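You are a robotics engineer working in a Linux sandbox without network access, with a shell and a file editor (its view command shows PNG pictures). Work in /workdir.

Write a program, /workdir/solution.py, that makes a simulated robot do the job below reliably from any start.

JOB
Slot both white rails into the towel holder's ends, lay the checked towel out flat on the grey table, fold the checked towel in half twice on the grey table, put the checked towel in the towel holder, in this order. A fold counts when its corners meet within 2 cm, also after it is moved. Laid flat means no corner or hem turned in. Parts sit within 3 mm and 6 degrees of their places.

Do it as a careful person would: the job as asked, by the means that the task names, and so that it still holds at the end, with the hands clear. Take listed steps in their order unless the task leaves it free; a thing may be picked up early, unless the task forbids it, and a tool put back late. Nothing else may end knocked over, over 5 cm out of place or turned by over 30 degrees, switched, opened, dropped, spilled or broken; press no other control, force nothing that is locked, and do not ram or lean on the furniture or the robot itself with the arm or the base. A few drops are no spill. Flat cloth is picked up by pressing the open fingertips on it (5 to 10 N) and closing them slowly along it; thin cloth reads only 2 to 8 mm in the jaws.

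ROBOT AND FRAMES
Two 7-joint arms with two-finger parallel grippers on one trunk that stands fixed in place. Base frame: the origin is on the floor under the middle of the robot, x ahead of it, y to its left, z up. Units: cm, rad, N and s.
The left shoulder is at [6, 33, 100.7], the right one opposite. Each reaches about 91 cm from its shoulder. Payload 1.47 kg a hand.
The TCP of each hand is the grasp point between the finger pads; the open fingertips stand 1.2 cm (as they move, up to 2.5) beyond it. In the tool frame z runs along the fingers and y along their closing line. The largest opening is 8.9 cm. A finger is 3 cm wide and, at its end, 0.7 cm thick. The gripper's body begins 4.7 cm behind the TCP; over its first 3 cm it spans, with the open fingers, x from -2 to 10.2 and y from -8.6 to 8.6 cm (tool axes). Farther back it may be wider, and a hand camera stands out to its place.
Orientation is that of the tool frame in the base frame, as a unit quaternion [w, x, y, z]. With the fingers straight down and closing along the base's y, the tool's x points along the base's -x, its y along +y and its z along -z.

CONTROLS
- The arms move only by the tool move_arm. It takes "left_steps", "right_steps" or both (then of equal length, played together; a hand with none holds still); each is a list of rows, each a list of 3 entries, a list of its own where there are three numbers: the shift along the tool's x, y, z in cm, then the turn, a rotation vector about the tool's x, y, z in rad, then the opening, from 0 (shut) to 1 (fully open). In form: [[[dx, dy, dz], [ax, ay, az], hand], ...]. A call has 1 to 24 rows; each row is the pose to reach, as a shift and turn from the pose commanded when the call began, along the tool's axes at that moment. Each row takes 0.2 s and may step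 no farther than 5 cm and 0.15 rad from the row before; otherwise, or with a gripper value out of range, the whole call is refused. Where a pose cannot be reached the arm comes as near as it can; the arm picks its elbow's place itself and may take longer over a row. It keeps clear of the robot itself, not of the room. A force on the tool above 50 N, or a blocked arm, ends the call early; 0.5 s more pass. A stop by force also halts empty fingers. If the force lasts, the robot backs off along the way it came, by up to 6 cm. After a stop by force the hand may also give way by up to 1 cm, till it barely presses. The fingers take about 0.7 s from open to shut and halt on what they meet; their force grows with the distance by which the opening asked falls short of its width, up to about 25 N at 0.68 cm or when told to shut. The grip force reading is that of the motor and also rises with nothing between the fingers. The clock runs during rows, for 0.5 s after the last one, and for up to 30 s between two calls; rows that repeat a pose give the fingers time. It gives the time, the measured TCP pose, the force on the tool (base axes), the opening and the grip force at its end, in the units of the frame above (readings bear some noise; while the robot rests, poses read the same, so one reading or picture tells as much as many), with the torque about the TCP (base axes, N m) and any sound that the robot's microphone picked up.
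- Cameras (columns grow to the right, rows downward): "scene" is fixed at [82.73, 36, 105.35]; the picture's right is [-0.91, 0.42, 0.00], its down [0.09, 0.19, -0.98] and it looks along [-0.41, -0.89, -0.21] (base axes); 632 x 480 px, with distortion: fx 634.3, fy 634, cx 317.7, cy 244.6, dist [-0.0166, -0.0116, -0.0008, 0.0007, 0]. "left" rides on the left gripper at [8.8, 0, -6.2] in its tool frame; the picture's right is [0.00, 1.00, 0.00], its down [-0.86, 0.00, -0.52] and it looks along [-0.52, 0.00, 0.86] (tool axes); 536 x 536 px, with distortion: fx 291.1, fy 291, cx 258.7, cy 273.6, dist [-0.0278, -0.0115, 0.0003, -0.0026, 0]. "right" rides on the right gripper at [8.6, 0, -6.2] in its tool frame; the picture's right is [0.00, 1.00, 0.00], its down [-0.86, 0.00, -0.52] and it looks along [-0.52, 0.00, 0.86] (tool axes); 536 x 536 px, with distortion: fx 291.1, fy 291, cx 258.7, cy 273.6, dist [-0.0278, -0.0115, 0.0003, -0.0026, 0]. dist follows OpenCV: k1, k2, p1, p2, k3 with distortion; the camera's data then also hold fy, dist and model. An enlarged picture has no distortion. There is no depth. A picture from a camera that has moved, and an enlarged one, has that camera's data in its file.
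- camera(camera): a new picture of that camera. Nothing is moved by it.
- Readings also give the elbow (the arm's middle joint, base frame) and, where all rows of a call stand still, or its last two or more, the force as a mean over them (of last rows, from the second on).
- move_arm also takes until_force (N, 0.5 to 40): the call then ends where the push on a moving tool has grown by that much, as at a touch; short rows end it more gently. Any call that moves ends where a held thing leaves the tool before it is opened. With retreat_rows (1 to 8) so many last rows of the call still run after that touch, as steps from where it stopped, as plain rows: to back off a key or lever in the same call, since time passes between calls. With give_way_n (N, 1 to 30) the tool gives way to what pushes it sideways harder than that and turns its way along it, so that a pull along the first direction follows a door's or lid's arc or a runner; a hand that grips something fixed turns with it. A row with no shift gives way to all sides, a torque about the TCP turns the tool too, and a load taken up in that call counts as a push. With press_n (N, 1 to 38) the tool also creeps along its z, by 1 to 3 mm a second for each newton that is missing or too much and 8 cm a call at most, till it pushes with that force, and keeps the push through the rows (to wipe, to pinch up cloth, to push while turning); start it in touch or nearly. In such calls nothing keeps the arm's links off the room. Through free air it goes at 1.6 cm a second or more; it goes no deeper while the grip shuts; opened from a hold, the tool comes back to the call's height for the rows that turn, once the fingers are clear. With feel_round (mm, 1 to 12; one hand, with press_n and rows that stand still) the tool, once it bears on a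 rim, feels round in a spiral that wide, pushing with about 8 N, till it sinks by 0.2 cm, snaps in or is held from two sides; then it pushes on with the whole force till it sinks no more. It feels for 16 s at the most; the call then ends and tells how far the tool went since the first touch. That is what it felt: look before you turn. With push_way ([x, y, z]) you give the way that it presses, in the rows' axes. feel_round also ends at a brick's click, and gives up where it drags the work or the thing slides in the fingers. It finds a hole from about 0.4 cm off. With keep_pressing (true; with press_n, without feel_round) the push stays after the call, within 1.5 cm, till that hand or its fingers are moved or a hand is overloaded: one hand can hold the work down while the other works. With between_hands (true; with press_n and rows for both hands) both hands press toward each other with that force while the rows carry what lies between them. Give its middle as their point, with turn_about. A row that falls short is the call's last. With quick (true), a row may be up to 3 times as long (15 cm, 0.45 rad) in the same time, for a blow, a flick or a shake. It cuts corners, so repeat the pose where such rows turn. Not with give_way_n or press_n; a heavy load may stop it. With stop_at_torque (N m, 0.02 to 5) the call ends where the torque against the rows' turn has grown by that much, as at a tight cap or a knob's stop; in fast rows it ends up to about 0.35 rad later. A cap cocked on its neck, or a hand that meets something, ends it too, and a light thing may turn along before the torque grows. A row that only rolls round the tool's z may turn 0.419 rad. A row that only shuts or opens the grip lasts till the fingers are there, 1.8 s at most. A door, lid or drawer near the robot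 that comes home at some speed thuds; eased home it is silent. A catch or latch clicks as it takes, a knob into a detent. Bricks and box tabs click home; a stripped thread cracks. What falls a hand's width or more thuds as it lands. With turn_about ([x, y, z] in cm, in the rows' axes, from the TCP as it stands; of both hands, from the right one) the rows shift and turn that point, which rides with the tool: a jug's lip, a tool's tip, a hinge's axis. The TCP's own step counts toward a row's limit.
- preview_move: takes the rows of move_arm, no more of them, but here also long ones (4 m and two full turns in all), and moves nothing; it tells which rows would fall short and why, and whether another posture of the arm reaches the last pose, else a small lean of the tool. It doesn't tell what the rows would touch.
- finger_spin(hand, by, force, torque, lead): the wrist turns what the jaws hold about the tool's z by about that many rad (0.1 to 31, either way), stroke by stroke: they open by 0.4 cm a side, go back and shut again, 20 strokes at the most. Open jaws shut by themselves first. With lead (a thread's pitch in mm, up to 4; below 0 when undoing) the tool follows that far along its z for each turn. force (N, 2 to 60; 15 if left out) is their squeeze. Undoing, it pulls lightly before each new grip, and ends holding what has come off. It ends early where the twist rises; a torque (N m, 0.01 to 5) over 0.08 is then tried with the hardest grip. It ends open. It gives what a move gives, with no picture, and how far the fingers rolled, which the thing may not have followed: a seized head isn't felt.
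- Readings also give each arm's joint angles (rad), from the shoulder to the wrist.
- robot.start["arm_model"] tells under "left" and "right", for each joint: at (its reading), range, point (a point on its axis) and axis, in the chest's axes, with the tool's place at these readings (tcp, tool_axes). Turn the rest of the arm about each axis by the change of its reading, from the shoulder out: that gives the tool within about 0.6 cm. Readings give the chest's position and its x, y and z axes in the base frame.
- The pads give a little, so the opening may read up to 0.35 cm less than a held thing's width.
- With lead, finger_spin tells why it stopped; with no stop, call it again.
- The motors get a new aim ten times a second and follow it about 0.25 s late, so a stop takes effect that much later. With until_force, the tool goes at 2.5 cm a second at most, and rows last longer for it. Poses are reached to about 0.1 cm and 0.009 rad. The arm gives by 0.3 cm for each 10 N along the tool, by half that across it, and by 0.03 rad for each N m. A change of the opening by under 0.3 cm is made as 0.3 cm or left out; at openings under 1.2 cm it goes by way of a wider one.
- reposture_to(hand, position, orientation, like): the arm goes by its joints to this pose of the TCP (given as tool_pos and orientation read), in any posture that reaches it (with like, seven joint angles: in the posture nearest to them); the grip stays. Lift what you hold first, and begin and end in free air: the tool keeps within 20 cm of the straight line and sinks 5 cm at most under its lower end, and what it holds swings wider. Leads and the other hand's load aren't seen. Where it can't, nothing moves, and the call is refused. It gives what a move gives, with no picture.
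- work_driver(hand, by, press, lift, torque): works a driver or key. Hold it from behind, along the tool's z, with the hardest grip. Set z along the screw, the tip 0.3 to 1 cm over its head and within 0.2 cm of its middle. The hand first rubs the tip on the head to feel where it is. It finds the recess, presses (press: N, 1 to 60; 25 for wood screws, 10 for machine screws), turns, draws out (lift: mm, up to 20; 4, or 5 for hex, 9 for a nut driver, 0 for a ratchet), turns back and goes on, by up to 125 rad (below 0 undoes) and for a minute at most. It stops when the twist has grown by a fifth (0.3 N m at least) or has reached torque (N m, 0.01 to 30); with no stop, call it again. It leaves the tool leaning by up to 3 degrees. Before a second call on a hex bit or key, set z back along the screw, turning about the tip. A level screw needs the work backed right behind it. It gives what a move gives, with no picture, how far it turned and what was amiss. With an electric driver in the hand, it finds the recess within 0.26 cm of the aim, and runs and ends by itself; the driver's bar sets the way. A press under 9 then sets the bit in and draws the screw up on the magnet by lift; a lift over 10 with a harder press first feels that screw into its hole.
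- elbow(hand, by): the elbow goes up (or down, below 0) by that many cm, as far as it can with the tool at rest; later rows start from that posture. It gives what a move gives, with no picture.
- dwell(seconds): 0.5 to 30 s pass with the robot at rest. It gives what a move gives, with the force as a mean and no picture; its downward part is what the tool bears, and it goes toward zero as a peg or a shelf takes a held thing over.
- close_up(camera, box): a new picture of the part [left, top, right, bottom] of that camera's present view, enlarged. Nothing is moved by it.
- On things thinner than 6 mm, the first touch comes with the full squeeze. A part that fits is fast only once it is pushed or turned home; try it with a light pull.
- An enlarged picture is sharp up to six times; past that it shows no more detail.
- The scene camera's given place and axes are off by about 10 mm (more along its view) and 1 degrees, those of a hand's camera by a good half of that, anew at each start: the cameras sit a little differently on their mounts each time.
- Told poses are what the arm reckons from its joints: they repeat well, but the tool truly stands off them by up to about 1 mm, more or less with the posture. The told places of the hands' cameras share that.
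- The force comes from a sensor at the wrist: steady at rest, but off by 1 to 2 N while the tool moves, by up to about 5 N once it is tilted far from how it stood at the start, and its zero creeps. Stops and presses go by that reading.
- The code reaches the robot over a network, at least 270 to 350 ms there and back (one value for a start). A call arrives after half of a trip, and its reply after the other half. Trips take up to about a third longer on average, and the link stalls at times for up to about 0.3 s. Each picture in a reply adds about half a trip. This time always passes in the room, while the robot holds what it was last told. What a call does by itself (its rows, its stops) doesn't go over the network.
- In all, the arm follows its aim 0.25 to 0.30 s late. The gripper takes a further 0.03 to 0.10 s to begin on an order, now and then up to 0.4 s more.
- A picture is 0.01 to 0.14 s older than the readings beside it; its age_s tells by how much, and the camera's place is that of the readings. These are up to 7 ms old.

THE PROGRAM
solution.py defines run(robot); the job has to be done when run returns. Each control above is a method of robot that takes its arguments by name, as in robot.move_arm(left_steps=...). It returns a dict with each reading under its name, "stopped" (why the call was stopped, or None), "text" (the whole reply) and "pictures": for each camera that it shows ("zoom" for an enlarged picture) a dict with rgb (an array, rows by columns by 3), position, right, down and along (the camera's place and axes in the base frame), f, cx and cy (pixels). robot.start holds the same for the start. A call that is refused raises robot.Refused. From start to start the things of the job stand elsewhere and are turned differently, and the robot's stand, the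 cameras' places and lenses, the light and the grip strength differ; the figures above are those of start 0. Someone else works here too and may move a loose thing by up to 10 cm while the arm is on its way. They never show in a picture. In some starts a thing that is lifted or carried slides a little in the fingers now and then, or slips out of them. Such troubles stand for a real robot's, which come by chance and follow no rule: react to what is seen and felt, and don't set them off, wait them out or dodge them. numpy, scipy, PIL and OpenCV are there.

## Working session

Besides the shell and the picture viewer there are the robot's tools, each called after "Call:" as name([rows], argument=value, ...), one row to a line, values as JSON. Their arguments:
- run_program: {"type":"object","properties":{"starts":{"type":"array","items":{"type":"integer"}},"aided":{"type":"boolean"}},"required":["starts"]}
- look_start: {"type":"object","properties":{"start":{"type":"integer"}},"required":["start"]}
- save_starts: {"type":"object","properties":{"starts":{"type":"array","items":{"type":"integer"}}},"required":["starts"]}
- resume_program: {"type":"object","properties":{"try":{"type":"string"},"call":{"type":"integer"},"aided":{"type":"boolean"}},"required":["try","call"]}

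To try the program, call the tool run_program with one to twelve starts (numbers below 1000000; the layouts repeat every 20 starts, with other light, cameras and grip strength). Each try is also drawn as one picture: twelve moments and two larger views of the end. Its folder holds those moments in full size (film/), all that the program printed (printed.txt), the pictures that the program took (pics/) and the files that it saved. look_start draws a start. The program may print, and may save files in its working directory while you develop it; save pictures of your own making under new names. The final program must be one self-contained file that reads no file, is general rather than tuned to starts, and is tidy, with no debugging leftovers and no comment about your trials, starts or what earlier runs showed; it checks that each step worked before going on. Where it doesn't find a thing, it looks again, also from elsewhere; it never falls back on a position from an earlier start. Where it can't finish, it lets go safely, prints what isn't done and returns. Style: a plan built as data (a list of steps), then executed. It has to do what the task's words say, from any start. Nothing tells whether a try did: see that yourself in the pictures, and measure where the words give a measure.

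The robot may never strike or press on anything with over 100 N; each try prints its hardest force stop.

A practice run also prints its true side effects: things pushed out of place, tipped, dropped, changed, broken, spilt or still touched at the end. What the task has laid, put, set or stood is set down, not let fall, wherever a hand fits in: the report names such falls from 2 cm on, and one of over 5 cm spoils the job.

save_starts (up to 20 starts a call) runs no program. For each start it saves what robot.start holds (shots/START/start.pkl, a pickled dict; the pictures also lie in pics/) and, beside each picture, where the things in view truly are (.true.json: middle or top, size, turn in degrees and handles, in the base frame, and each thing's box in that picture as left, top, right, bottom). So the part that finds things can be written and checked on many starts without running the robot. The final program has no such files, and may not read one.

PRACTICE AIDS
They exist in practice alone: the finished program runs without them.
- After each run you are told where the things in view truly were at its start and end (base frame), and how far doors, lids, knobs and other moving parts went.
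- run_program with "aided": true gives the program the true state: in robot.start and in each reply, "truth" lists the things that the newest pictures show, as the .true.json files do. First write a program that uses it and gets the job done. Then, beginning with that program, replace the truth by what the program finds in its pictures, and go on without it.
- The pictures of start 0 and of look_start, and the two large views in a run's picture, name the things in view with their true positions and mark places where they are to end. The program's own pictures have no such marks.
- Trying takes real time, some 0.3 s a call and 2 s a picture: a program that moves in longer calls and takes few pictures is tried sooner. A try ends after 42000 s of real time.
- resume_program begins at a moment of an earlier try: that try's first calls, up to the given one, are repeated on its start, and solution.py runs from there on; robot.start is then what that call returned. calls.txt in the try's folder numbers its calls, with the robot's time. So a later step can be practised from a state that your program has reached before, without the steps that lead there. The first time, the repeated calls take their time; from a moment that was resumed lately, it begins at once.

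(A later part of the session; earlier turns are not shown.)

```bash
cd /workdir; cat src/60_towel.py
```

```text
# ---------------------------------------------------------------- spreading the towel

SIDE = {"left": 1, "right": -1}
PRESS = 7.0
PINCH_GAP, PINCH_DEPTH, PINCH_INSET = 4.3, 4.1, 1.7
CORNER_DEPTH = {"left": 3.3, "right": PINCH_DEPTH}
HOVER_Z = TABLE_Z + 9
CORNER_DROP, HEM_DROP = 52.0, 47.0
CLOSEST_LOW, CLOSEST_HIGH, UPRIGHT_REACH = 22.0, 13.0, 70.5
EASY_TWIST, DRAG_HALF, BLUNT = 1.7, 14.0, 0.75
ONE_LAYER, ONE_FOLD, MANY_LAYERS = 0.09, 0.17, 0.65
CAMERAS_INWARD = {"left": PI / 2, "right": 3 * PI / 2}
Needs = collections.namedtuple("Needs", "turns zones spans")
LANE = Needs((-0.05, 0.55), (("anything", 5, (24, 24, 17, 17)), ("low things", 6, (24, 24, 17, 17)), ("tall things", 2, (9, 28, 19, 19))),
             ((SHOULDER["left"], (22, 12), 46, 74), (SHOULDER["right"], (22, -12), 46, 74)))


class TowelHands:
    """The ways in which the hands take cloth up and let it go. turns holds each hand's yaw against the way ahead."""

    def __init__(self, arms):
        self.arms = arms
        self.turns = dict.fromkeys(HANDS, PI)

    def pair(self, spot, half, height, lean=0.0, gap=0.0):
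        """Both hands side by side across a spot, their fingertips so high over the table.

        They lean ahead alike: by the given angle, or as far as the reach of either needs.
        """
        points, way = {hand: at_height(spot.at(0, SIDE[hand] * half), TABLE_Z + height) for hand in HANDS}, heading(spot.angle)
        needed = max(lean_to_reach(hand, points[hand] + [0, 0, 2.5], way=way) @ way for hand in HANDS)
        return {hand: fingertips_at(hand, points[hand], spot.angle + self.turns[hand], gap, max(lean, min(needed, 0.8)) * way)
                for hand in HANDS}

    def work_jaws(self, hands, gaps, **options):
        """Takes the jaws through these openings; opening jaws keep their tips at one height."""
        start = {hand: (self.arms.pos(hand), self.arms.axes(hand)) for hand in hands}
        self.arms.play([{hand: (pos + axes[:, 2] * max(tip_length(gaps[0]) - tip_length(gap), 0), axes, gap)
                         for hand, (pos, axes) in start.items()} for gap in gaps], **options)

    def descend(self, leg, ground=TABLE_Z):
        """Lowers the hands to the cloth; they stop where they meet something."""
        if not self.arms.go(leg, step=1.2, until_force=8) and max(self.arms.fingertips(hand)[2] for hand in leg) > ground + 3:
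            self.raise_hands(leg)
            raise Missed("the fingers met something on their way to the towel")

    def pinch(self, places, gap, least=ONE_FOLD, most=math.inf, ground=TABLE_Z):
        """Presses the open fingertips on the cloth and closes them along it. places maps hands to a point and a yaw."""
        def over(z):
            return {hand: fingertips_at(hand, at_height(point, z), yaw, gap) for hand, (point, yaw) in places.items()}

        arms = self.arms
        arms.go(over(HOVER_Z), rest=1)
        self.descend(over(TABLE_Z + 0.4), ground)
        self.work_jaws(places, [gap, *np.linspace(gap, 1.4, 6), 0.0], press_n=PRESS)
        log("pinch", [(hand, arms.fingertips(hand), arms.width(hand), arms.force(hand)[2], arms.here(hand).lean) for hand in places])
        if any(excess(arms.width(hand), least, most) for hand in places):
            self.unpinch(places, gap, HOVER_Z)
            raise Missed("a pinch caught too little cloth or too much")
        arms.holding |= set(places)

    def unpinch(self, hands, gap, z=HOVER_Z + 6):
        """Opens the jaws while they press, which draws the pinched ridge flat again, and lifts the hands."""
        self.arms.holding -= set(hands)
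        self.work_jaws(hands, [0.0] * 3 + [*np.linspace(1.4, gap, 7), gap], press_n=PRESS)
        self.raise_hands(hands, z)

    def move(self, *legs, **options):
        """Moves with cloth in the jaws, and makes sure that it is still there."""
        whole_way = self.arms.go(*legs, **options)
        log("  moved", self.arms.readings["t"], [(hand, self.arms.fingertips(hand), self.arms.width(hand)) for hand in sorted(self.arms.holding)])
        if any(self.arms.width(hand) < 0.07 for hand in self.arms.holding):
            raise Slipped("the towel has left the jaws")
        return whole_way

    def release(self, hands):
        self.arms.holding -= set(hands)
        self.arms.go({hand: self.arms.shifted(hand, 0, PINCH_GAP) for hand in hands})
        self.raise_hands(hands)

    def raise_hands(self, hands, z=HOVER_Z + 6):
        arms = self.arms
        arms.go({hand: arms.shifted(hand, np.array([0, 0, max(0.0, z - arms.fingertips(hand)[2])])) for hand in hands})

    def swing(self, stroke, rows=6):
        """Swings the hanging towel by this stroke and back, in so many rows, so that corners caught in its folds fall out."""
        start = {hand: (self.arms.pos(hand), self.arms.axes(hand)) for hand in self.arms.holding}
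        self.arms.play([{hand: (pos + at_height(stroke * (1 - math.cos(phase)) / 2, 0), axes, 0.0) for hand, (pos, axes) in start.items()}
                        for phase in np.arange(1, 3 * rows + 1) * 2 * PI / rows], quick=True)
        self.arms.call("dwell", seconds=1.0)


class Spreader(TowelHands):
    """Finds the towel, opens it out and lays it flat."""

    def __init__(self, arms, eye):
        super().__init__(arms)
        self.eye = eye
        self.holder = self.table = self.lane = self.where = self.cloth = self.half = None
        self.strung_out = False

    def survey(self, holder):
        """Finds the towel and the free part of the table, and chooses the lane in which it is to lie."""
        middle = np.array([52.0, holder.centre[1] + 40])
        views = [self.eye.look(middle + [0, aside], 55) for aside in (-10, 14)]
        self.holder, self.table = holder, Table(views, middle, holder)
        self.lane = next(self.table.spots(*LANE))
        self.where = self.lane.centre

    def follow(self, holder):
        """Surveys the table afresh if the holder has been moved."""
        if np.linalg.norm(holder.to_world(BOX_CORNERS * HOLDER_SIZE)[:, None] - self.holder.to_world(BOX_CORNERS * HOLDER_SIZE), axis=2).min(1).max() > 1.5:
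            self.survey(holder)

    def observe(self, distance=46, z=CLOTH_Z):
        """The whole towel as seen from above; it is looked for all round where it was last."""
        self.arms.park(["left"])
        others = [self.lane.centre, self.holder.centre[:2], self.lane.at(-10, 25), self.lane.at(20), self.lane.at(-20)]
        for _ in range(8):
            try:
                view = self.eye.look(self.where, distance)
                cloth = Cloth(view, self.where, self.table.edge, z)
                dump("cloth", (view, self.where))
            except Trouble:
                if not others:
                    raise
                self.where, distance = others.pop(0), 55
                continue
            self.where = cloth.centre
            if not len(cloth.cut_at):
                self.cloth = cloth
                log("cloth", cloth.centre, cloth.area, [round(c.flaw, 1) for c in cloth.corners()[:4]])
                return cloth
            self.where, distance = 0.8 * cloth.centre + 0.2 * cloth.cut_at.mean(0), min(distance + 5, 58)
        raise Trouble("the towel could not be brought into view")

    def glance(self, point, height):
        """The towel near a point, seen from the right while the left hand holds it."""
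        self.arms.go({"right": fingertips_at("right", at_height(point + [0, -2], TABLE_Z + height), PI / 2, FULL_GAP)}, rest=1)
        view = self.eye.snap()
        dump("cloth", (view, point))
        truth()
        return Cloth(view, point, self.table.edge)

    def corner_grips(self, hand, corner, extra):
        """The ways to pinch a corner, each a cost, a point, a yaw and the turn that then points the cloth at the other hand.

        The jaws close along an edge, as the weave runs.
        """
        lane, lead, other = self.lane, corner.inward, self.arms.here(HANDS[hand == "left"])
        if hand == "right":
            lead = max([lead, *corner.edges], key=lambda way: way @ (self.arms.fingertips("left")[:2] - corner.tip))
        for (along, across), half_turns in itertools.product((corner.edges, corner.edges[::-1]), (0, 1)):
            point = corner.tip + (CORNER_DEPTH[hand] + extra / 2) * along + (PINCH_INSET + extra) * across
            yaw = nearest_turn(angle_of(along) - PI / 2 + half_turns * PI, easy_yaw(hand, point), 2 * PI)
            aim = fingertips_at(hand, at_height(point, TABLE_Z), yaw, PINCH_GAP)
            tight = 1 - self.table.room(Spot(point, yaw).border(10.5, 4, 7.5, 7.5), "tall things").min()
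            far = stretch(hand, aim.pos, orientation(yaw, aim.lean)) - WRIST_RANGE
            crowded = 12 - math.dist(point - LENS[0] * heading(yaw), other.pos[:2] - LENS[0] * heading(other.yaw))
            easy = easy_yaw(hand, lane.at(-8, SIDE[hand] * 14))
            wanted = nearest_turn(yaw + lane.angle - SIDE[hand] * PI / 2 - angle_of(lead), easy if hand == "left" else yaw, 2 * PI)
            held = np.clip(wanted, easy - EASY_TWIST, easy + EASY_TWIST)
            yield (0.15 * (yaw - easy_yaw(hand, point))**2 + 12 * abs(aim.lean @ along) +
                   1.5 * aim.lean @ aim.lean + max(tight, 0) + max(far, 0) + max(crowded, 0) / 3 + max(2 - self.table.room(point), 0) +
                   abs(wanted - held) + 0.3 * abs(along @ lead)), point, yaw, held - lane.angle

    def pinch_corner(self, hand, find_corners, complaint):
        """Pinches the handiest corner that is found. After a miss it looks again, tries another way and asks less of the grip."""
        tried = []
        for extra, least, most in ((0.0, ONE_FOLD, MANY_LAYERS), (0.0, ONE_LAYER, MANY_LAYERS), (1.2, ONE_LAYER, math.inf)):
            ways = [(2 * corner.flaw + cost + sum(4 * math.cos(yaw - old_yaw)**2 + 1 for old, old_yaw in tried if math.dist(old, point) < 7),
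                     point, yaw, turn)
                    for corner in find_corners() for cost, point, yaw, turn in self.corner_grips(hand, corner, extra)]
            if not ways:
                raise Trouble(complaint)
            cost, point, yaw, self.turns[hand] = min(ways, key=lambda way: way[0])
            log("grip", hand, cost, point, yaw, self.turns[hand])
            with contextlib.suppress(Missed, OutOfReach):
                return self.pinch({hand: (point, yaw)}, PINCH_GAP, least, most)
            self.raise_hands([hand])
            tried.append((point, yaw))
        raise Trouble("the towel's corner cannot be pinched")

    def tips(self, hand, point, height):
        return {hand: fingertips_at(hand, at_height(point, TABLE_Z + height), self.lane.angle + self.turns[hand], 0.0)}

    def abreast(self, ahead, half, height):
        return self.pair(self.lane.moved(ahead), half, height)

    def distances(self, spot, half):
        """How far the hands would be from their shoulders, on either side of a spot."""
        return [np.linalg.norm(spot.at(0, SIDE[hand] * half) - SHOULDER[hand][:2]) for hand in HANDS]

    def nearest(self, ahead, half, least):
        """The place along the lane, no nearer than ahead, that keeps both hands so far from their shoulders."""
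        while min(self.distances(self.lane.moved(ahead), half)) < least:
            ahead += 1
        return ahead

    def fetch(self, cloth):
        """Brings a towel that has fallen in or by the holder back to the lane."""
        arms = self.arms
        points, depth = cloth.chart.points[cloth.mask], ndimage.distance_transform_edt(cloth.mask)[cloth.mask]
        to_rim = abs((abs(self.holder.to_local(at_height(points, TABLE_Z))[:, :2]) - HOLDER_SIZE[:2] / 2).max(1))
        point = points[np.argmax(np.minimum(depth * cloth.chart.cell, 4) + np.minimum(to_rim, 8))]
        self.pinch({"right": (point, closing_yaw("right", point, heading(self.holder.angle)))}, 6.0, ground=RIM_Z)
        self.turns["right"] = PI
        self.move({"right": arms.shifted("right", np.array([0, 0, 45]))}, self.tips("right", self.lane.at(-5, -5), 48), step=3)
        self.put_down()

    def heap_corners(self):
        """The corners of the towel as it lies. If it has been strung out, the end that hung lowest is a true one."""
        cloth = self.observe()
        if (abs(self.holder.to_local(at_height(cloth.centre, TABLE_Z))[:2]) < HOLDER_SIZE[:2] / 2 + 6).all():
            self.fetch(cloth)
            cloth = self.observe()
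        self.arms.park(["right"])
        corners, tail = cloth.corners(), cloth.tip_toward(-heading(self.lane.angle))
        return corners + [replace(tail, flaw=min(tail.flaw, 0.4) if self.strung_out else 9.0)]

    def take_corner(self):
        self.pinch_corner("left", self.heap_corners, "no corner of the towel is in sight")
        self.strung_out = False

    def swing_by_corner(self, hand):
        middle = self.lane.at(-6)
        stroke = 24 * SIDE[hand] * left_of(outward(hand, middle))
        self.move({hand: self.arms.shifted(hand, np.array([0, 0, 12]))}, self.tips(hand, middle - stroke / 2, CORNER_DROP + 5), step=3, rest=1)
        self.swing(stroke)

    def take_diagonal(self):
        """Hangs the towel from the left hand, brushes its lowest corner along the table and takes that with the right."""
        line = Spot(self.lane.at(-9, -3), self.lane.angle + 1.1).moved(26)
        self.swing_by_corner("left")
        self.move(self.tips("left", line.at(-39), CORNER_DROP + 4), step=2.5, rest=3)
        self.move(self.tips("left", line.at(-37), CORNER_DROP), self.tips("left", line.at(-21), CORNER_DROP - 6),
                  self.tips("left", line.centre, 28), step=2.5)

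        def tail():
            corner = self.glance(line.at(-28), 22).tip_toward(-heading(line.angle))
            log("tail", corner.tip, corner.flaw, np.linalg.norm(corner.tip - line.centre))
            return [corner] if math.dist(corner.tip, line.centre) > 22 else []

        self.pinch_corner("right", tail, "the towel does not hang from a corner")

    def tauten(self, spot):
        """Draws the hands apart till the cloth between them pulls; gives half of a span that is just short of that."""
        self.move({"right": self.arms.shifted("right", np.array([0, 0, 8]))}, self.pair(spot, 11.3, 32), step=3)
        self.move(self.pair(spot, 26, 32), step=0.5, until_force=4)
        span = np.linalg.norm(self.arms.fingertips("left") - self.arms.fingertips("right"))
        log("taut", span, self.arms.force("left"), self.arms.force("right"))
        return span / 2 - 0.5

    def lay_flaps(self, spot):
        """Lays the two corners that hang between the hands on the table, and frees the right hand."""
        line = spot.moved(0, self.half - 24.5)
        self.move(self.pair(line.moved(10), self.half, 37), step=2.5, rest=1)
        truth('scene')
        self.swing(-9 * heading(line.angle), 4)
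        self.move(self.pair(line.moved(18), self.half, 33), step=2, rest=2)
        truth('scene')
        self.move(*[self.pair(line.moved(ahead), self.half, height) for ahead, height in ((-3, 22), (-14, 11))], step=2.5)
        with contextlib.suppress(OutOfReach):
            self.move({**self.tips("left", spot.at(-13, 24), 11), **self.tips("right", spot.at(-15, -11), 2)}, step=2.5)
        self.release(["right"])

    def take_hem(self):
        """Stretches the diagonal, and then trades the right hand's corner for the one next to the left hand's."""
        spot = self.lane.moved(self.nearest(-21, 11, CLOSEST_LOW) + 15)

        def next_corner():
            corners = self.glance(spot.at(4, 3), 30).corners()
            log("flaps", [(np.round(spot.locate(c.tip), 1), c.flaw) for c in corners[:5]])
            return [corner for corner in corners if corner.flaw < 4 and np.linalg.norm(corner.tip - spot.at(2, 9)) < 9]

        self.half = self.tauten(spot)
        if self.half > TOWEL_WIDTH / 2:
            self.lay_flaps(spot)
            self.pinch_corner("right", next_corner, "no corner lies next to the held one")
            self.half = self.tauten(spot)
        if excess(self.half, TOWEL_WIDTH / 2 - 6.5, TOWEL_WIDTH / 2):
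            raise Trouble("the corners in hand do not end one hem")

    def hang(self):
        """Lifts the towel clear by both hands and swings it out."""
        self.move(self.abreast(self.nearest(-24, self.half, CLOSEST_LOW) + 14, self.half, HEM_DROP + 2), step=3, rest=1)
        self.swing(-14 * heading(self.lane.angle))

    def lay_back(self):
        """Lays the towel down toward the robot, so that its free hem lies open; the rest piles up at the lane's near end."""
        half, lane = self.half, self.lane
        self.hang()
        start = self.farthest(half, 73)
        run = min(start - 20 - self.nearest(-26, half, CLOSEST_LOW), 36)
        path = [(start - 20, 38), (start - 20 - run, 38 - run), (start - 20 - run + min(36 - run, 6), 2)]
        self.move(self.abreast(start, half, HEM_DROP), step=2.5, rest=3)
        truth('scene')
        self.move(*[self.abreast(ahead, half, height) for ahead, height in path], step=2.5)
        self.release(HANDS)
        self.where = lane.at(start - 17 - run / 2)

    def drag(self, spot, half, distance):
        """Presses the closed fingertips on the cloth beside a spot, and draws it so far ahead."""
        def over(ahead, height, wider=0):
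            return self.pair(spot.moved(ahead), half + wider, height)

        self.turns = dict(CAMERAS_INWARD)
        self.arms.go(over(-5, 20, 3), over(0, 7), rest=1)
        self.descend(over(0, 0.4))
        self.arms.step_through([over(ahead, 0.1) for ahead in [0, 0, *np.linspace(0, distance, min(8 + round(abs(distance)), 22))]], press_n=PRESS)
        log("dragged", [(hand, self.arms.fingertips(hand), self.arms.force(hand), self.arms.here(hand).lean) for hand in HANDS])
        self.raise_hands(HANDS)
        self.where = self.where + distance * heading(spot.angle)

    def farthest(self, half, reach):
        """The last place along the lane that keeps both hands within this reach of their shoulders."""
        return max(ahead for ahead in range(-20, 27) if max(self.distances(self.lane.moved(ahead), half)) < reach)

    def lay_away(self, aside):
        """Lays the towel down away from the robot, and undoes the pinches by opening the jaws while they press.

        aside is how far the middle between the hands lies to the left of the towel's.
        """
        def at(ahead, height, lean=0.0):
            return self.pair(self.lane.moved(ahead, aside), self.half, height, lean)

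        start = self.nearest(-33, self.half, CLOSEST_HIGH)
        end = min(self.farthest(self.half, UPRIGHT_REACH - 2), max(start + 47, 15))
        self.move(at(start, 45), step=2, rest=3)
        self.move(at(start + 2, 42), at(start + 14, 36.5), at(end - 1, 3.2, 0.6), step=2.5)
        self.move(at(end - 1.6, 0.6, 0.6), at(end, 0.5, 0.45), at(end, 0.4), step=0.8)
        truth('scene')
        self.unpinch(HANDS, PINCH_GAP + 0.5)
        self.where = self.lane.at(end - 19)

    def inset(self, cloth, hem, hand):
        """How far from the towel's side a hand pinches the hem: farther in if that corner is turned in or lies by something."""
        corner = hem.moved(0, SIDE[hand] * TOWEL_WIDTH / 2)
        for inset in PINCH_INSET + np.array([0, 2.7, 4.7])[int(cloth.gap_to(corner.centre) > 1.2):]:
            if self.table.room(corner.moved(-PINCH_DEPTH, -SIDE[hand] * inset).border(4, 4, 1.5, 1.5), "low things").min() > 0.9:
                break
        return inset

    def take_far_hem(self):
        """Lifts the towel by its far hem; gives how far the middle between the hands lies to the left of the hem's.

        A hem beyond the upright hands' reach is drawn nearer first.
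        """
        for _ in range(4):
            hem = self.cloth.hem_toward(heading(self.lane.angle))
            if hem is None:
                raise Trouble("the towel's far hem does not lie open")
            insets = {hand: self.inset(self.cloth, hem, hand) for hand in HANDS}
            aside = (insets["right"] - insets["left"]) / 2
            spot, half = hem.moved(-PINCH_DEPTH, aside), (TOWEL_WIDTH - sum(insets.values())) / 2
            self.half, self.turns = half - 0.2, dict(CAMERAS_INWARD)
            beyond = max(self.distances(spot, half)) - UPRIGHT_REACH
            log("relay", hem.centre, hem.angle, insets, beyond)
            if beyond > 0:
                self.drag(hem.moved(-15), DRAG_HALF - 1.5, -1.1 * beyond - 3)
            else:
                self.arms.go(self.pair(spot.moved(-5), half + 2, 20, gap=PINCH_GAP))
                with contextlib.suppress(Missed):
                    self.pinch({hand: (spot.at(0, SIDE[hand] * half), spot.angle + self.turns[hand]) for hand in HANDS}, PINCH_GAP)
                    self.move(self.pair(spot.moved(-5), self.half, 12), step=3)
                    return aside
            self.observe()
        raise Trouble("the towel's far hem cannot be pinched")

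    def relay(self):
        """Takes the towel by its far hem and lays it out."""
        aside = self.take_far_hem()
        self.hang()
        self.lay_away(aside)

    def turn_over(self):
        """Lays the towel down on its other face, so that what was tucked under comes to lie on top."""
        log("turn over")
        self.take_far_hem()
        self.lay_back()

    def far_hem(self):
        """The middle of the laid towel's far hem, facing outward, and how far a part of that hem lags behind."""
        cloth = self.cloth
        right, left = sorted(sorted(cloth.quadrangle()[0], key=lambda corner: self.lane.locate(corner)[0])[2:],
                             key=lambda corner: self.lane.locate(corner)[1])
        hem = Spot((left + right) / 2, angle_of(left - right) - PI / 2)
        right, *between, left = (cloth.outline[np.argsort(np.linalg.norm(cloth.outline - hem.at(0, aside), axis=1))[:20]].mean(0)
                                 for aside in np.linspace(-DRAG_HALF, DRAG_HALF, 9))
        hem = Spot((left + right) / 2, angle_of(left - right) - PI / 2)
        if math.cos(hem.angle - self.lane.angle) < 0.9:
            raise Missed("the towel lies askew")
        log("far hem", hem.centre, hem.angle, np.linalg.norm(left - right), [hem.locate(point)[0] for point in between])
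        return hem, -min(hem.locate(point)[0] for point in between)

    def smooth(self):
        """Draws the towel straight, and to the middle of the lane, by the very edge of its far hem."""
        hem = self.far_hem()[0]
        slack = TOWEL_LENGTH - side_lengths(self.cloth.quadrangle()[0])[::2].min()
        short = TOWEL_LENGTH / 2 - self.lane.locate(hem.centre)[0]
        log("smooth", slack, short)
        self.drag(hem.moved(-0.8), DRAG_HALF, np.clip(max(short, slack + 2), 3, 16))

    def uncurl(self):
        """If a part of the far hem stands up, draws the towel back, so that it falls over outward."""
        hem, lag = self.far_hem()
        if lag > 0.55:
            self.drag(hem.moved(-15), DRAG_HALF - 1.5, -4.5)
        else:
            self.smooth()

    def flick(self, spot):
        """Passes a fingertip outward closely over a corner, so that a tip that is turned in on top is laid over."""
        def cost(hand, yaw):
            room = self.table.room(Spot(spot.centre, yaw).border(10.5, 4, 7.5, 7.5), "tall things").min()
            return (excess(math.dist(spot.centre, SHOULDER[hand][:2]), 30, UPRIGHT_REACH - 5) + max(1 - room, 0) +
                    abs(nearest_turn(yaw - easy_yaw(hand, spot.centre), 0, 2 * PI)))

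        hand, yaw = min(itertools.product(HANDS, (spot.angle + PI / 2, spot.angle - PI / 2)), key=lambda way: cost(*way))

        def over(ahead, height):
            return {hand: fingertips_at(hand, at_height(spot.at(ahead), TABLE_Z + height), yaw, 0.0)}

        self.arms.park([HANDS[hand == "left"]])
        self.arms.go(over(-5, 15), over(-5, 5))
        self.descend(over(-5, 0.45))
        log("flick", hand, spot.centre, self.arms.fingertips(hand), self.arms.here(hand).lean)
        log(peek(at_height(spot.centre, 75), 30, 'flick'))
        self.arms.go(over(-0.4, 0.45), step=0.6, until_force=5)
        self.descend(over(-0.4, 0.05))

    def turn_out_corners(self):
        corners = self.cloth.quadrangle()[0]
        for corner, before, after in zip(corners, np.roll(corners, 1, 0), np.roll(corners, -1, 0)):
            if BLUNT - 0.1 < self.cloth.gap_to(corner) < 3:
                with contextlib.suppress(OutOfReach):
                    self.flick(Spot(corner, angle_of(unit(corner - before) + unit(corner - after))))
                self.raise_hands(HANDS)

    def is_flat(self):
        corners, stray = self.observe().quadrangle()
        truth()
        log("flat?", side_lengths(corners), stray, [self.cloth.gap_to(corner) for corner in corners], corners.ravel())
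        return stray < BLUNT and (abs(side_lengths(corners) - [TOWEL_LENGTH + 0.15, TOWEL_WIDTH] * 2) < [0.65, 0.9] * 2).all()

    def lay_flat(self):
        """Lays the towel down and smooths it, again and again, till it is seen to be flat."""
        remedies = ([self.relay, self.uncurl, self.smooth, self.turn_out_corners, self.turn_over] * 3)[:-1]
        while not self.is_flat():
            if not remedies:
                raise Trouble("the towel does not come to lie flat")
            with contextlib.suppress(Missed):
                remedies.pop(0)()

    def string_out(self, hand):
        """Lays the towel that hangs from this hand along the lane, so that its lowest end lies open."""
        start = self.nearest(-27, 0, CLOSEST_LOW)
        end = max(ahead for ahead in range(-20, 21) if np.linalg.norm(self.lane.at(ahead) - SHOULDER[hand][:2]) < 82)
        self.swing_by_corner(hand)
        self.move(self.tips(hand, self.lane.at(start), CORNER_DROP + 4), step=2.5, rest=3)
        self.move(*[self.tips(hand, self.lane.at(ahead), height)
                    for ahead, height in ((start + 2, CORNER_DROP), (start + 18, CORNER_DROP - 7), (end, 2.5))], step=2.5)
        self.strung_out = True

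    def put_down(self):
        """Frees the hands. If one still holds the towel, it first strings it out in the lane."""
        arms = self.arms
        keepers = [hand for hand in HANDS if hand in arms.holding and arms.width(hand) > 0.07][:1]
        arms.holding = set(keepers)
        others = [hand for hand in HANDS if hand not in keepers]
        self.release(others)
        arms.park(others)
        self.where, self.turns = self.lane.centre, dict.fromkeys(HANDS, PI)
        for hand in keepers:
            with contextlib.suppress(Slipped, OutOfReach):
                self.string_out(hand)
            self.release([hand])
        arms.park(keepers)
```

```bash
cd /workdir; cat src/80_stow.py src/90_plan.py; cat src/10_arms.py
```

```text
# ---------------------------------------------------------------- putting the folded towel in the holder

PACKET_LENGTH, PACKET_WIDTH, PACKET_THICKNESS = TOWEL_LENGTH / 2, TOWEL_WIDTH / 2, 0.3
SLIDE_PRESS, SLIDE_LEAD, GATE_GAP = 4.0, 3.5, 4.2
SCOOP_DEPTH, SCOOP_OUTSIDE, FOUR_LAYERS = 4.4, 1.5, (0.36, 1.05)
TOW_HEIGHT, TOW_LEAN, TOW_LENGTH = 9.0, -0.15, 12.0
TAIL_HOME, TAIL_RADIUS = 7.6, 8.0


def packet_border(spot):
    return spot.border(PACKET_LENGTH / 2, PACKET_LENGTH / 2, PACKET_WIDTH / 2, PACKET_WIDTH / 2)


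def handier_turn(spots):
    """How far the right wrist must twist to close the jaws along each of these spots, and its yaw against them."""
    return min((max(abs(nearest_turn(spot.angle + turn - easy_yaw("right", spot.centre), 0, 2 * PI)) for spot in spots), turn)
               for turn in (PI / 2, -PI / 2))


@dataclass
class Route:
    """How the folded towel is towed to its home: it comes in askew by bend, and its tail follows an arc."""
    home: Spot
    bend: float

    def tail(self, share):
        """Where the part that trails on the ground is, with this share of the bend still to go."""
        bend = share * self.bend
        return Spot(self.home.at(TAIL_HOME + TAIL_RADIUS * abs(math.sin(bend)), math.copysign(TAIL_RADIUS * (1 - math.cos(bend)), bend)),
                    self.home.angle + bend)

    def gate(self):
        """Where the towel lies before the holder when the tow begins."""
        entry = self.tail(1)
        rim = max(entry.locate(corner)[0] for corner in rectangle(self.home.centre, self.home.angle, *HOLDER_SIZE[:2]))
        return entry.moved(rim + GATE_GAP + PACKET_LENGTH / 2)

    def tow(self):
        """The hand's places on the way, each with a height and a lean."""
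        end = self.home.moved(SCOOP_DEPTH - PACKET_LENGTH / 2)
        return ([(self.tail(1).moved(-3), TOW_HEIGHT, TOW_LEAN)] +
                [(self.tail(share).moved(share - 1 - TOW_LENGTH), TOW_HEIGHT - 2 + 2 * share, TOW_LEAN) for share in np.linspace(1, 0, 6)] +
                [(end.moved(0.3), 3.0, 0.0), (end.moved(-0.2), 1.5, 0.0)])


class Stower(TowelHands):
    """Tows the folded towel into the holder. Its loose end never hangs, so that its layers stay as they are.

    Its spots face from the towel's closed edge, where all layers are joined, to that loose end.
    """

    def __init__(self, arms, folder, work):
        super().__init__(arms)
        self.folder, self.spreader, self.work = folder, folder.spreader, work
        self.route = None
        self.deeper = itertools.cycle((0.0, -0.45, 0.45))

    def confirm_holder(self):
        self.work.confirm()
        self.spreader.follow(self.work.holder)

    def slide_path(self, gate):
        start = self.folder.packet
        swing = nearest_turn(gate.angle - start.angle, 0, 2 * PI)
        return [Spot(start.centre + share * (gate.centre - start.centre), start.angle + share * swing) for share in np.linspace(0, 1, 7)]

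    def route_cost(self, route):
        table, gate = self.spreader.table, route.gate()
        path, edge = self.slide_path(gate), gate.moved(SCOOP_DEPTH / 2 - PACKET_LENGTH / 2)
        spans = [math.dist(point, SHOULDER["right"][:2]) for point in (gate.at(-SLIDE_LEAD), edge.centre)]
        twist = max(handier_turn(path)[0], handier_turn([edge] + [spot for spot, _, _ in route.tow()])[0])
        crowded = max(max(1 - table.room(packet_border(spot), "low things").min(),
                          -table.room(spot.moved(-SLIDE_LEAD).border(9, 9, 11, 11), "tall things").min(), 0) for spot in path[1:])
        return (3 * route.bend**2 + excess(np.array(spans), 25, UPRIGHT_REACH - 1).max()**2 / 2 + 20 * max(twist - 2.2, 0) + 5 * crowded +
                max(1 - table.room(packet_border(gate)).min(), 0)**2 / 4)

    def slide(self, gate):
        """Presses the open fingertips on the towel, and slides it over the table to the gate."""
        arms, path = self.arms, self.slide_path(gate)
        turn = handier_turn(path)[1]

        def over(spot, z):
            return {"right": fingertips_at("right", at_height(spot.at(-SLIDE_LEAD), z), spot.angle + turn, FULL_GAP)}

        arms.go(over(path[0], HOVER_Z), rest=1)
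        self.descend(over(path[0], TABLE_Z + 1.0))
        arms.step_through([over(path[0], TABLE_Z + 0.6)] * 4, press_n=SLIDE_PRESS)
        arms.go(*[over(spot, arms.fingertips("right")[2]) for spot in path[1:]], step=1.5, press_n=SLIDE_PRESS)
        log("slid", arms.fingertips("right"), arms.force("right"), arms.here("right").lean)
        self.raise_hands(["right"])
        self.spreader.where, self.folder.packet = gate.centre, gate

    def line_up(self):
        """Chooses the route into the holder, and slides the towel till it is seen to lie at its gate."""
        holder = self.work.holder
        self.route = min((Route(Spot(holder.centre[:2], holder.angle + half_turns * PI), bend)
                          for half_turns in (0, 1) for bend in np.linspace(-1.5, 1.5, 61)), key=self.route_cost)
        gate = self.route.gate()
        log("route", self.route.home.centre, math.degrees(self.route.home.angle), self.route.bend, gate.centre, self.route_cost(self.route))
        for _ in range(4):
            packet = self.folder.packet
            log("at gate?", gate.locate(packet.centre), nearest_turn(packet.angle - gate.angle, 0, 2 * PI))
            if math.dist(packet.centre, gate.centre) < 1.2 and math.cos(packet.angle - gate.angle) > 0.995:
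                return
            self.slide(gate)
            self.folder.check(QUARTER)
        raise Trouble("the folded towel does not follow the hand")

    def scoop(self):
        """Gathers all layers at the closed edge into the right hand: one finger pins them, the other comes from outside."""
        arms, wide, edge = self.arms, SCOOP_DEPTH + SCOOP_OUTSIDE, self.folder.packet.moved(next(self.deeper) - PACKET_LENGTH / 2)
        self.turns["right"] = turn = handier_turn([edge] + [spot for spot, _, _ in self.route.tow()])[1]

        def pose(gap, z):
            """The hand tilts so that the outer finger is on the table while the inner one is on the cloth."""
            thickness = np.interp(gap, [2, wide - 1.5], [PACKET_THICKNESS + 0.15, PACKET_THICKNESS])
            return {"right": fingertips_at("right", at_height(edge.at(SCOOP_DEPTH - gap / 2), z), edge.angle + turn, gap,
                                           math.asin(thickness / (gap + FINGER_THICKNESS)) * heading(edge.angle))}

        arms.go(pose(wide, HOVER_Z), rest=1)
        self.descend(pose(wide, TABLE_Z + 0.4))
        arms.step_through([pose(gap, TABLE_Z) for gap in [wide] * 4 + [*np.linspace(wide, 1.3, 13)[1:]]], press_n=PRESS)
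        log("scooping", arms.fingertips("right"), arms.width("right"), arms.force("right"), arms.here("right").lean)
        self.work_jaws(["right"], [0.0], press_n=PRESS)
        log("scoop", arms.fingertips("right"), arms.width("right"))
        truth('scene')
        if excess(arms.width("right"), *FOUR_LAYERS):
            self.let_go(edge.moved(SCOOP_DEPTH), 0.5)
            raise Missed("the jaws did not catch the layers of the folded towel neatly")
        arms.holding.add("right")

    def towing(self, spot, height, lean=0.0, gap=0.0):
        return {"right": fingertips_at("right", at_height(spot.centre, TABLE_Z + height), spot.angle + self.turns["right"], gap,
                                       lean * heading(spot.angle))}

    def let_go(self, spot, height):
        """Opens the jaws with the inner finger standing still, so that the gathered edge unrolls."""
        self.arms.holding.clear()
        self.arms.go(self.towing(spot, height), *[self.towing(spot.moved(-gap / 2), height, gap=gap) for gap in np.linspace(1.3, 4.8, 6)], rest=2)
        self.raise_hands(["right"])

    def tow(self):
        grip, path = self.folder.packet.moved(SCOOP_DEPTH - PACKET_LENGTH / 2), self.route.tow()
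        self.move(self.towing(grip.moved(-0.3), 3), self.towing(grip.moved(-3), TOW_HEIGHT, TOW_LEAN), step=1.5, rest=1)
        truth('scene')
        self.move(*[self.towing(*place) for place in path[:2]], step=1.5)
        truth('scene')
        self.move(*[self.towing(*place) for place in path[2:]], step=1.4, rest=1)
        log("stow force", self.arms.force("right"))
        truth('scene')
        self.let_go(*path[-1][:2])
        self.spreader.where, self.folder.packet = self.route.home.centre, self.route.home

    def check(self):
        """Sees that the towel lies inside the holder, still folded."""
        self.folder.check(STOWED)
        log("in holder", self.route.home.locate(self.folder.packet.centre), self.folder.packet.angle - self.route.home.angle)
        corners = at_height(self.spreader.cloth.quadrangle()[0], FLOOR_Z)
        if (abs(self.work.holder.to_local(corners)[:, :2]) > [SLOT_OFFSET, HOLDER_SIZE[1] / 2]).any():
            raise Trouble("the towel is not wholly inside the holder")


# ---------------------------------------------------------------- the plan

PATIENCE = 2400.0


@dataclass
class Step:
    """act raises Trouble unless it has worked. The hands are then freed, and the work goes back to a named step.

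    Where back_to names several, they take turns from one failure to the next.
    """
    name: str
    act: Callable
    free_hands: Callable
    back_to: list
    tries: int = 8


def clear_away(arms):
    """Opens both hands and takes them away from the work."""
    arms.holding.clear()
    arms.go({hand: arms.shifted(hand, 0, FULL_GAP) for hand in HANDS})
    arms.park()


def make_plan(arms):
    eye = Eye(arms)
    work, spreader = HolderWork(arms, eye), Spreader(arms, eye)
    folder = Folder(arms, spreader)
    stower = Stower(arms, folder, work)
    clear, put_down = partial(clear_away, arms), spreader.put_down
    log(keep(arms, eye, work, spreader, folder, stower))
    aside, rails, survey = "take the hands aside", "find the rails", "find room on the table"
    hang, flat, stowed = "take the towel by a corner", "lay the towel flat", "see that it lies folded in the holder"
    half, quarter = "see that the first fold meets", "see that the second fold meets"
    return [
        Step(aside, arms.park, clear, [aside]),
        Step("calibrate the camera", work.calibrate, clear, [aside]),
        Step(rails, work.inspect, clear, [rails]),
        Step("slot the first rail", partial(work.fill, 1), clear, [rails]),
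        Step("slot the second rail", partial(work.fill, 2), clear, [rails]),
        Step(survey, lambda: spreader.survey(work.holder), clear, [survey]),
        Step(hang, spreader.take_corner, put_down, [hang]),
        Step("take the opposite corner", spreader.take_diagonal, put_down, [hang], 12),
        Step("take it by a hem", spreader.take_hem, put_down, [hang], 12),
        Step("lay it down by that hem", spreader.lay_back, put_down, [hang]),
        Step(flat, spreader.lay_flat, put_down, [hang]),
        Step("pinch its middle", folder.pinch_single, put_down, [flat]),
        Step("fold it in half", partial(folder.fold, FIRST_FOLD), put_down, [hang]),
        Step(half, partial(folder.check, HALF), clear, [flat]),
        Step("pinch its new middle", folder.pinch_double, put_down, [half, flat], 12),
        Step("fold it in half again", partial(folder.fold, SECOND_FOLD), put_down, [hang]),
        Step("look at the holder again", stower.confirm_holder, clear, [rails]),
        Step(quarter, partial(folder.check, QUARTER), clear, [hang]),
        Step("slide the folded towel up to the holder", stower.line_up, clear, [quarter]),
        Step("gather its closed edge", stower.scoop, clear, [quarter]),
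        Step("draw it into the holder", stower.tow, put_down, [quarter]),
        Step(stowed, stower.check, clear, [hang]),
        Step("take the hands clear", clear, clear, [stowed]),
    ]


def execute(plan, arms):
    """Works through the plan; gives the steps that are left undone."""
    names, failures, index = [step.name for step in plan], collections.Counter(), 0
    while index < len(plan):
        step = plan[index]
        try:
            log(begin(step))
            step.act()
            index += 1
        except Trouble as trouble:
            print(f"Could not {step.name}: {trouble}.")
            log("TROUBLE", repr(trouble))
            with contextlib.suppress(Trouble):
                step.free_hands()
            index = names.index(step.back_to[failures[step.name] % len(step.back_to)])
            failures[step.name] += 1
            if failures[step.name] == step.tries or arms.readings["t"] > PATIENCE:
                break
    return plan[index:]


def run(robot):
    arms = Arms(robot)
    undone = execute(make_plan(arms), arms)
    if undone:
        with contextlib.suppress(Trouble):
            clear_away(arms)
        print("Not done: " + "; ".join(step.name for step in undone) + ".")
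    else:
        print("The rails are slotted, and the folded towel is in the holder.")
# ---------------------------------------------------------------- arms

SHOULDER = {"left": np.array([6.0, 33.0, 100.7]), "right": np.array([6.0, -33.0, 100.7])}
WRIST_BACK, WRIST_ASIDE, WRIST_RANGE = 24.68, 7.6, 63.8
FULL_GAP, FINGER_WIDTH, FINGER_THICKNESS = 8.89, 3.0, 0.7
ROWS_PER_CALL = 24
ROW_TURN = 0.135


def orientation(yaw, lean=(0.0, 0.0)):
    """Tool axes with the fingers down, turned by yaw and then leant toward the given (x, y).

    At yaw 0 the jaws close along y and the camera is on the robot's side.
    """
    tip = Rotation.from_rotvec([lean[1], -lean[0], 0.0])
    return (tip * Rotation.from_euler("z", yaw)).as_matrix() @ np.diag([-1.0, 1.0, -1.0])


def outward(hand, pos):
    return unit(np.asarray(pos)[:2] - SHOULDER[hand][:2])


def easy_yaw(hand, pos):
    """The yaw in the middle of the wrist's range."""
    return angle_of(outward(hand, pos)) + PI


def closing_yaw(hand, pos, line):
    """The easier of the two yaws that close the jaws along this line."""
    return nearest_turn(angle_of(line) - PI / 2, easy_yaw(hand, pos))


def stretch(hand, pos, axes):
    """How far the wrist is from the shoulder in this pose."""
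    span = np.asarray(pos) - WRIST_BACK * axes[:, 2] - SHOULDER[hand]
    along = span @ axes[:, 2]
    return math.hypot(along, math.sqrt(max(span @ span - along**2, 0.0)) - WRIST_ASIDE)


def lean_to_reach(hand, pos, lean=(0.0, 0.0), way=None, limit=WRIST_RANGE):
    """The given lean, with as little added along way (default: outward) as brings pos into reach."""
    out = outward(hand, pos)
    way = out if way is None else unit(way) * math.copysign(1.0, np.dot(way, out))
    lean = np.asarray(lean, float)
    amounts = np.arange(0.0, 1.8, 0.01)
    spans = []
    for amount in amounts:
        spans.append(stretch(hand, pos, orientation(0.0, lean + amount * way)))
        if spans[-1] <= limit:
            break
    return lean + amounts[int(np.argmin(spans))] * way


def tip_length(gap):
    """How far the fingertips stand beyond the TCP at this opening."""
    return 2.5 - 0.0155 * gap**2


@dataclass
class Aim:
    """Where a hand is to go. A yaw or gap of None stays as it is."""
    pos: np.ndarray
    yaw: float = None
    gap: float = None
    lean: tuple = (0.0, 0.0)

    @classmethod
    def of(cls, pos, axes):
        fingers = axes[:, 2]
        sideways = np.linalg.norm(fingers[:2])
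        lean = fingers[:2] * math.atan2(sideways, -fingers[2]) / max(sideways, 1e-9)
        turn = orientation(0.0, lean).T @ axes
        return cls(pos, -math.atan2(turn[1, 0], turn[0, 0]), None, lean)


def fingertips_at(hand, point, yaw, gap=None, lean=(0.0, 0.0)):
    """The pose that has the fingertips over this point, with their lowest edge at its height.

    Near the table the hand leans for reach across its closing line, so that both fingers stay level.
    """
    pos, length = np.asarray(point, float) + [0, 0, 2.5], tip_length(gap or 0.0)
    half_size = np.array([FINGER_WIDTH / 2, (gap or 0.0) / 2 + FINGER_THICKNESS])
    low = point[2] < TABLE_Z + 10 and abs(heading(yaw) @ outward(hand, pos)) > 0.5
    for _ in range(3):
        full_lean = lean_to_reach(hand, pos, lean, heading(yaw) if low else None)
        axes = orientation(yaw, full_lean)
        pos = point - length * axes[:, 2] + [0, 0, half_size @ abs(axes[2, :2])]
    return Aim(pos, yaw, gap, full_lean)


PARKED = {"left": Aim(np.array([28.0, 38.0, 108.0]), PI, FULL_GAP),
          "right": Aim(np.array([21.0, -66.0, 108.0]), PI, FULL_GAP)}
PLAIN_POSTURE = {"left": [-0.2, 0.0, 0.0, 2.1, 0.0, 1.2, 0.0], "right": [-1.1, -0.2, 0.0, 2.1, 0.0, 1.2, 0.0]}
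CLEAR_Z = 98.0


class Arms:
    """Moves the hands along straight legs and keeps their latest readings."""

    def __init__(self, robot):
        self.robot = robot
        self.readings = dict(robot.start)
        self.gap = {hand: self.width(hand) for hand in HANDS}
        self.holding = set()

    def call(self, control, **arguments):
        try:
            reply = getattr(self.robot, control)(**arguments)
        except self.robot.Refused as refusal:
            raise Trouble(f"{control} was refused: {refusal}") from refusal
        if control != "preview_move":
            self.readings.update(reply)
        return reply

    def pos(self, hand):
        return np.array(self.readings[hand + "_tool_pos"], float)

    def axes(self, hand):
        w, x, y, z = self.readings[hand + "_orientation"]
        return Rotation.from_quat([x, y, z, w]).as_matrix()

    def width(self, hand):
        return self.readings[hand + "_gripper_width"]

    def force(self, hand):
        return np.array(self.readings[hand + "_wrist_force"], float)

    def here(self, hand):
        """The present pose as an Aim."""
        aim = Aim.of(self.pos(hand), self.axes(hand))
        roll = self.readings[hand + "_joint angles"][6] * (1 if hand == "left" else -1)
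        return replace(aim, yaw=nearest_turn(aim.yaw, easy_yaw(hand, aim.pos) + roll, 2 * PI), gap=self.gap[hand])

    def _frames(self, legs, step):
        """Poses, one for each row, that lead through the legs; a leg maps hands to Aims."""
        last = {hand: self.here(hand) for leg in legs for hand in leg}
        frames = []
        for leg in legs:
            goal = dict(last)
            for hand, aim in leg.items():
                pos = np.asarray(aim.pos, float)
                yaw = last[hand].yaw if aim.yaw is None else nearest_turn(aim.yaw, easy_yaw(hand, pos), 2 * PI)
                goal[hand] = Aim(pos, yaw, last[hand].gap if aim.gap is None else aim.gap, lean_to_reach(hand, pos, aim.lean))
            count = max(max(np.linalg.norm(goal[hand].pos - last[hand].pos) / step,
                            math.hypot(goal[hand].yaw - last[hand].yaw,
                                       np.linalg.norm(goal[hand].lean - last[hand].lean)) / ROW_TURN, 1)
                        for hand in goal)
            while True:
                part = [{hand: self._between(hand, last[hand], goal[hand], share) for hand in goal}
                        for share in np.linspace(0, 1, math.ceil(count) + 1)]
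                turns = [Rotation.from_matrix(a[hand][1].T @ b[hand][1]).magnitude()
                         for a, b in zip(part, part[1:]) for hand in goal]
                if max(turns) <= ROW_TURN or count > 150:
                    break
                count *= 1.15
            frames += part[1:]
            last = goal
        return frames

    @staticmethod
    def _between(hand, start, end, share):
        pos = start.pos + share * (end.pos - start.pos)
        lean = lean_to_reach(hand, pos, start.lean + share * (end.lean - start.lean), limit=WRIST_RANGE + 0.7)
        return pos, orientation(start.yaw + share * (end.yaw - start.yaw), lean), end.gap

    def _rows(self, frames):
        rows = {}
        for hand in frames[0]:
            pos, axes = self.pos(hand), self.axes(hand)
            rows[hand + "_steps"] = [
                [(axes.T @ (p - pos)).tolist(), Rotation.from_matrix(axes.T @ r).as_rotvec().tolist(),
                 float(np.clip(gap / FULL_GAP, 0, 1))] for p, r, gap in (frame[hand] for frame in frames)]
        return rows

    def _away(self, frame):
        """How far the hands are from a frame; a radian counts as 5 cm."""
        return max(math.dist(pos, self.pos(hand)) + 5 * Rotation.from_matrix(axes.T @ self.axes(hand)).magnitude()
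                   for hand, (pos, axes, _) in frame.items())

    def play(self, frames, **options):
        """Runs the frames. True if they all ran, False if a touch that was asked for ended them.

        After a row that falls just short, the rest still run.
        """
        while frames:
            part, frames = frames[:ROWS_PER_CALL], frames[ROWS_PER_CALL:]
            reply = self.call("move_arm", **self._rows(part), **options)
            self.gap.update({hand: frame[2] for hand, frame in part[-1].items()})
            stopped, reached = reply["stopped"], min(range(len(part)), key=lambda k: self._away(part[k]))
            if stopped and "left the tool" in stopped:
                if any(f"{hand} hand" in stopped for hand in self.holding):
                    raise Slipped(stopped)
                frames = part[reached:] + frames
            elif stopped and "until_force" in options and "limit" not in stopped:
                return False
            elif stopped:
                raise (OutOfReach if "blocked" in stopped else Trouble)(stopped)
            elif "out of reach" in reply["text"]:
                log("SHORT", reply["t"], reached, len(part), self._away(part[reached]), [line for line in reply["text"].splitlines() if "out of reach" in line], [reply[hand + "_joint angles"] for hand in part[0]])
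                if self._away(part[reached]) > 1.8:
                    raise OutOfReach(next(line for line in reply["text"].splitlines() if "out of reach" in line))
                frames = part[reached + 1:] + frames
        return True

    def go(self, *legs, step=4.5, rest=0, **options):
        """Moves through the legs, at most step a row, then rests for so many rows."""
        frames = self._frames(legs, step)
        return self.play(frames + frames[-1:] * rest, **options)

    def step_through(self, legs, **options):
        """Moves through the legs with one row for each."""
        self.play([{hand: (aim.pos, orientation(aim.yaw, aim.lean), aim.gap) for hand, aim in leg.items()} for leg in legs], **options)

    def can_go(self, *legs):
        frames = self._frames(legs, 4.5)
        keep = np.unique(np.linspace(0, len(frames) - 1, ROWS_PER_CALL).round().astype(int))
        return "every row is in reach" in self.call("preview_move", **self._rows([frames[i] for i in keep]))

    def shifted(self, hand, shift, gap=None):
        """The Aim that moves a hand by a shift without turning it."""
        return Aim(self.pos(hand) + shift, None, gap, self.here(hand).lean)

    def is_parked(self, hand):
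        joints = np.subtract(self.readings[hand + "_joint angles"], PLAIN_POSTURE[hand])
        return math.dist(self.pos(hand), PARKED[hand].pos) < 2 and abs(joints[:6]).max() < 1.0

    def park(self, hands=HANDS):
        """Lifts these hands and takes them aside. An arm that has got twisted goes back to its plain posture."""
        hands = [hand for hand in hands if not self.is_parked(hand)]
        if hands:
            with contextlib.suppress(OutOfReach):
                self.go({hand: self.shifted(hand, [0, 0, max(0.0, CLEAR_Z - self.pos(hand)[2])]) for hand in hands},
                        {hand: PARKED[hand] for hand in hands})
        hands = [hand for hand in hands if not self.is_parked(hand)]
        for hand, out in itertools.product(hands, (10, 0, -10)):
            pos = self.pos(hand)
            if pos[2] < CLEAR_Z - 4:
                with contextlib.suppress(OutOfReach):
                    self.go({hand: Aim(at_height(pos[:2] + out * outward(hand, pos), CLEAR_Z))})
        for hand in hands:
            log("REPOSTURE", hand, self.readings["t"], self.pos(hand), self.readings[hand + "_joint angles"])
            x, y, z, w = Rotation.from_matrix(orientation(PARKED[hand].yaw)).as_quat()
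            self.call("reposture_to", hand=hand, position=PARKED[hand].pos.tolist(), orientation=[w, x, y, z], like=PLAIN_POSTURE[hand])
            log("   ->", self.readings["t"], self.pos(hand), self.readings[hand + "_joint angles"])

    def fingertips(self, hand):
        return self.pos(hand) + tip_length(self.width(hand)) * self.axes(hand)[:, 2]
```

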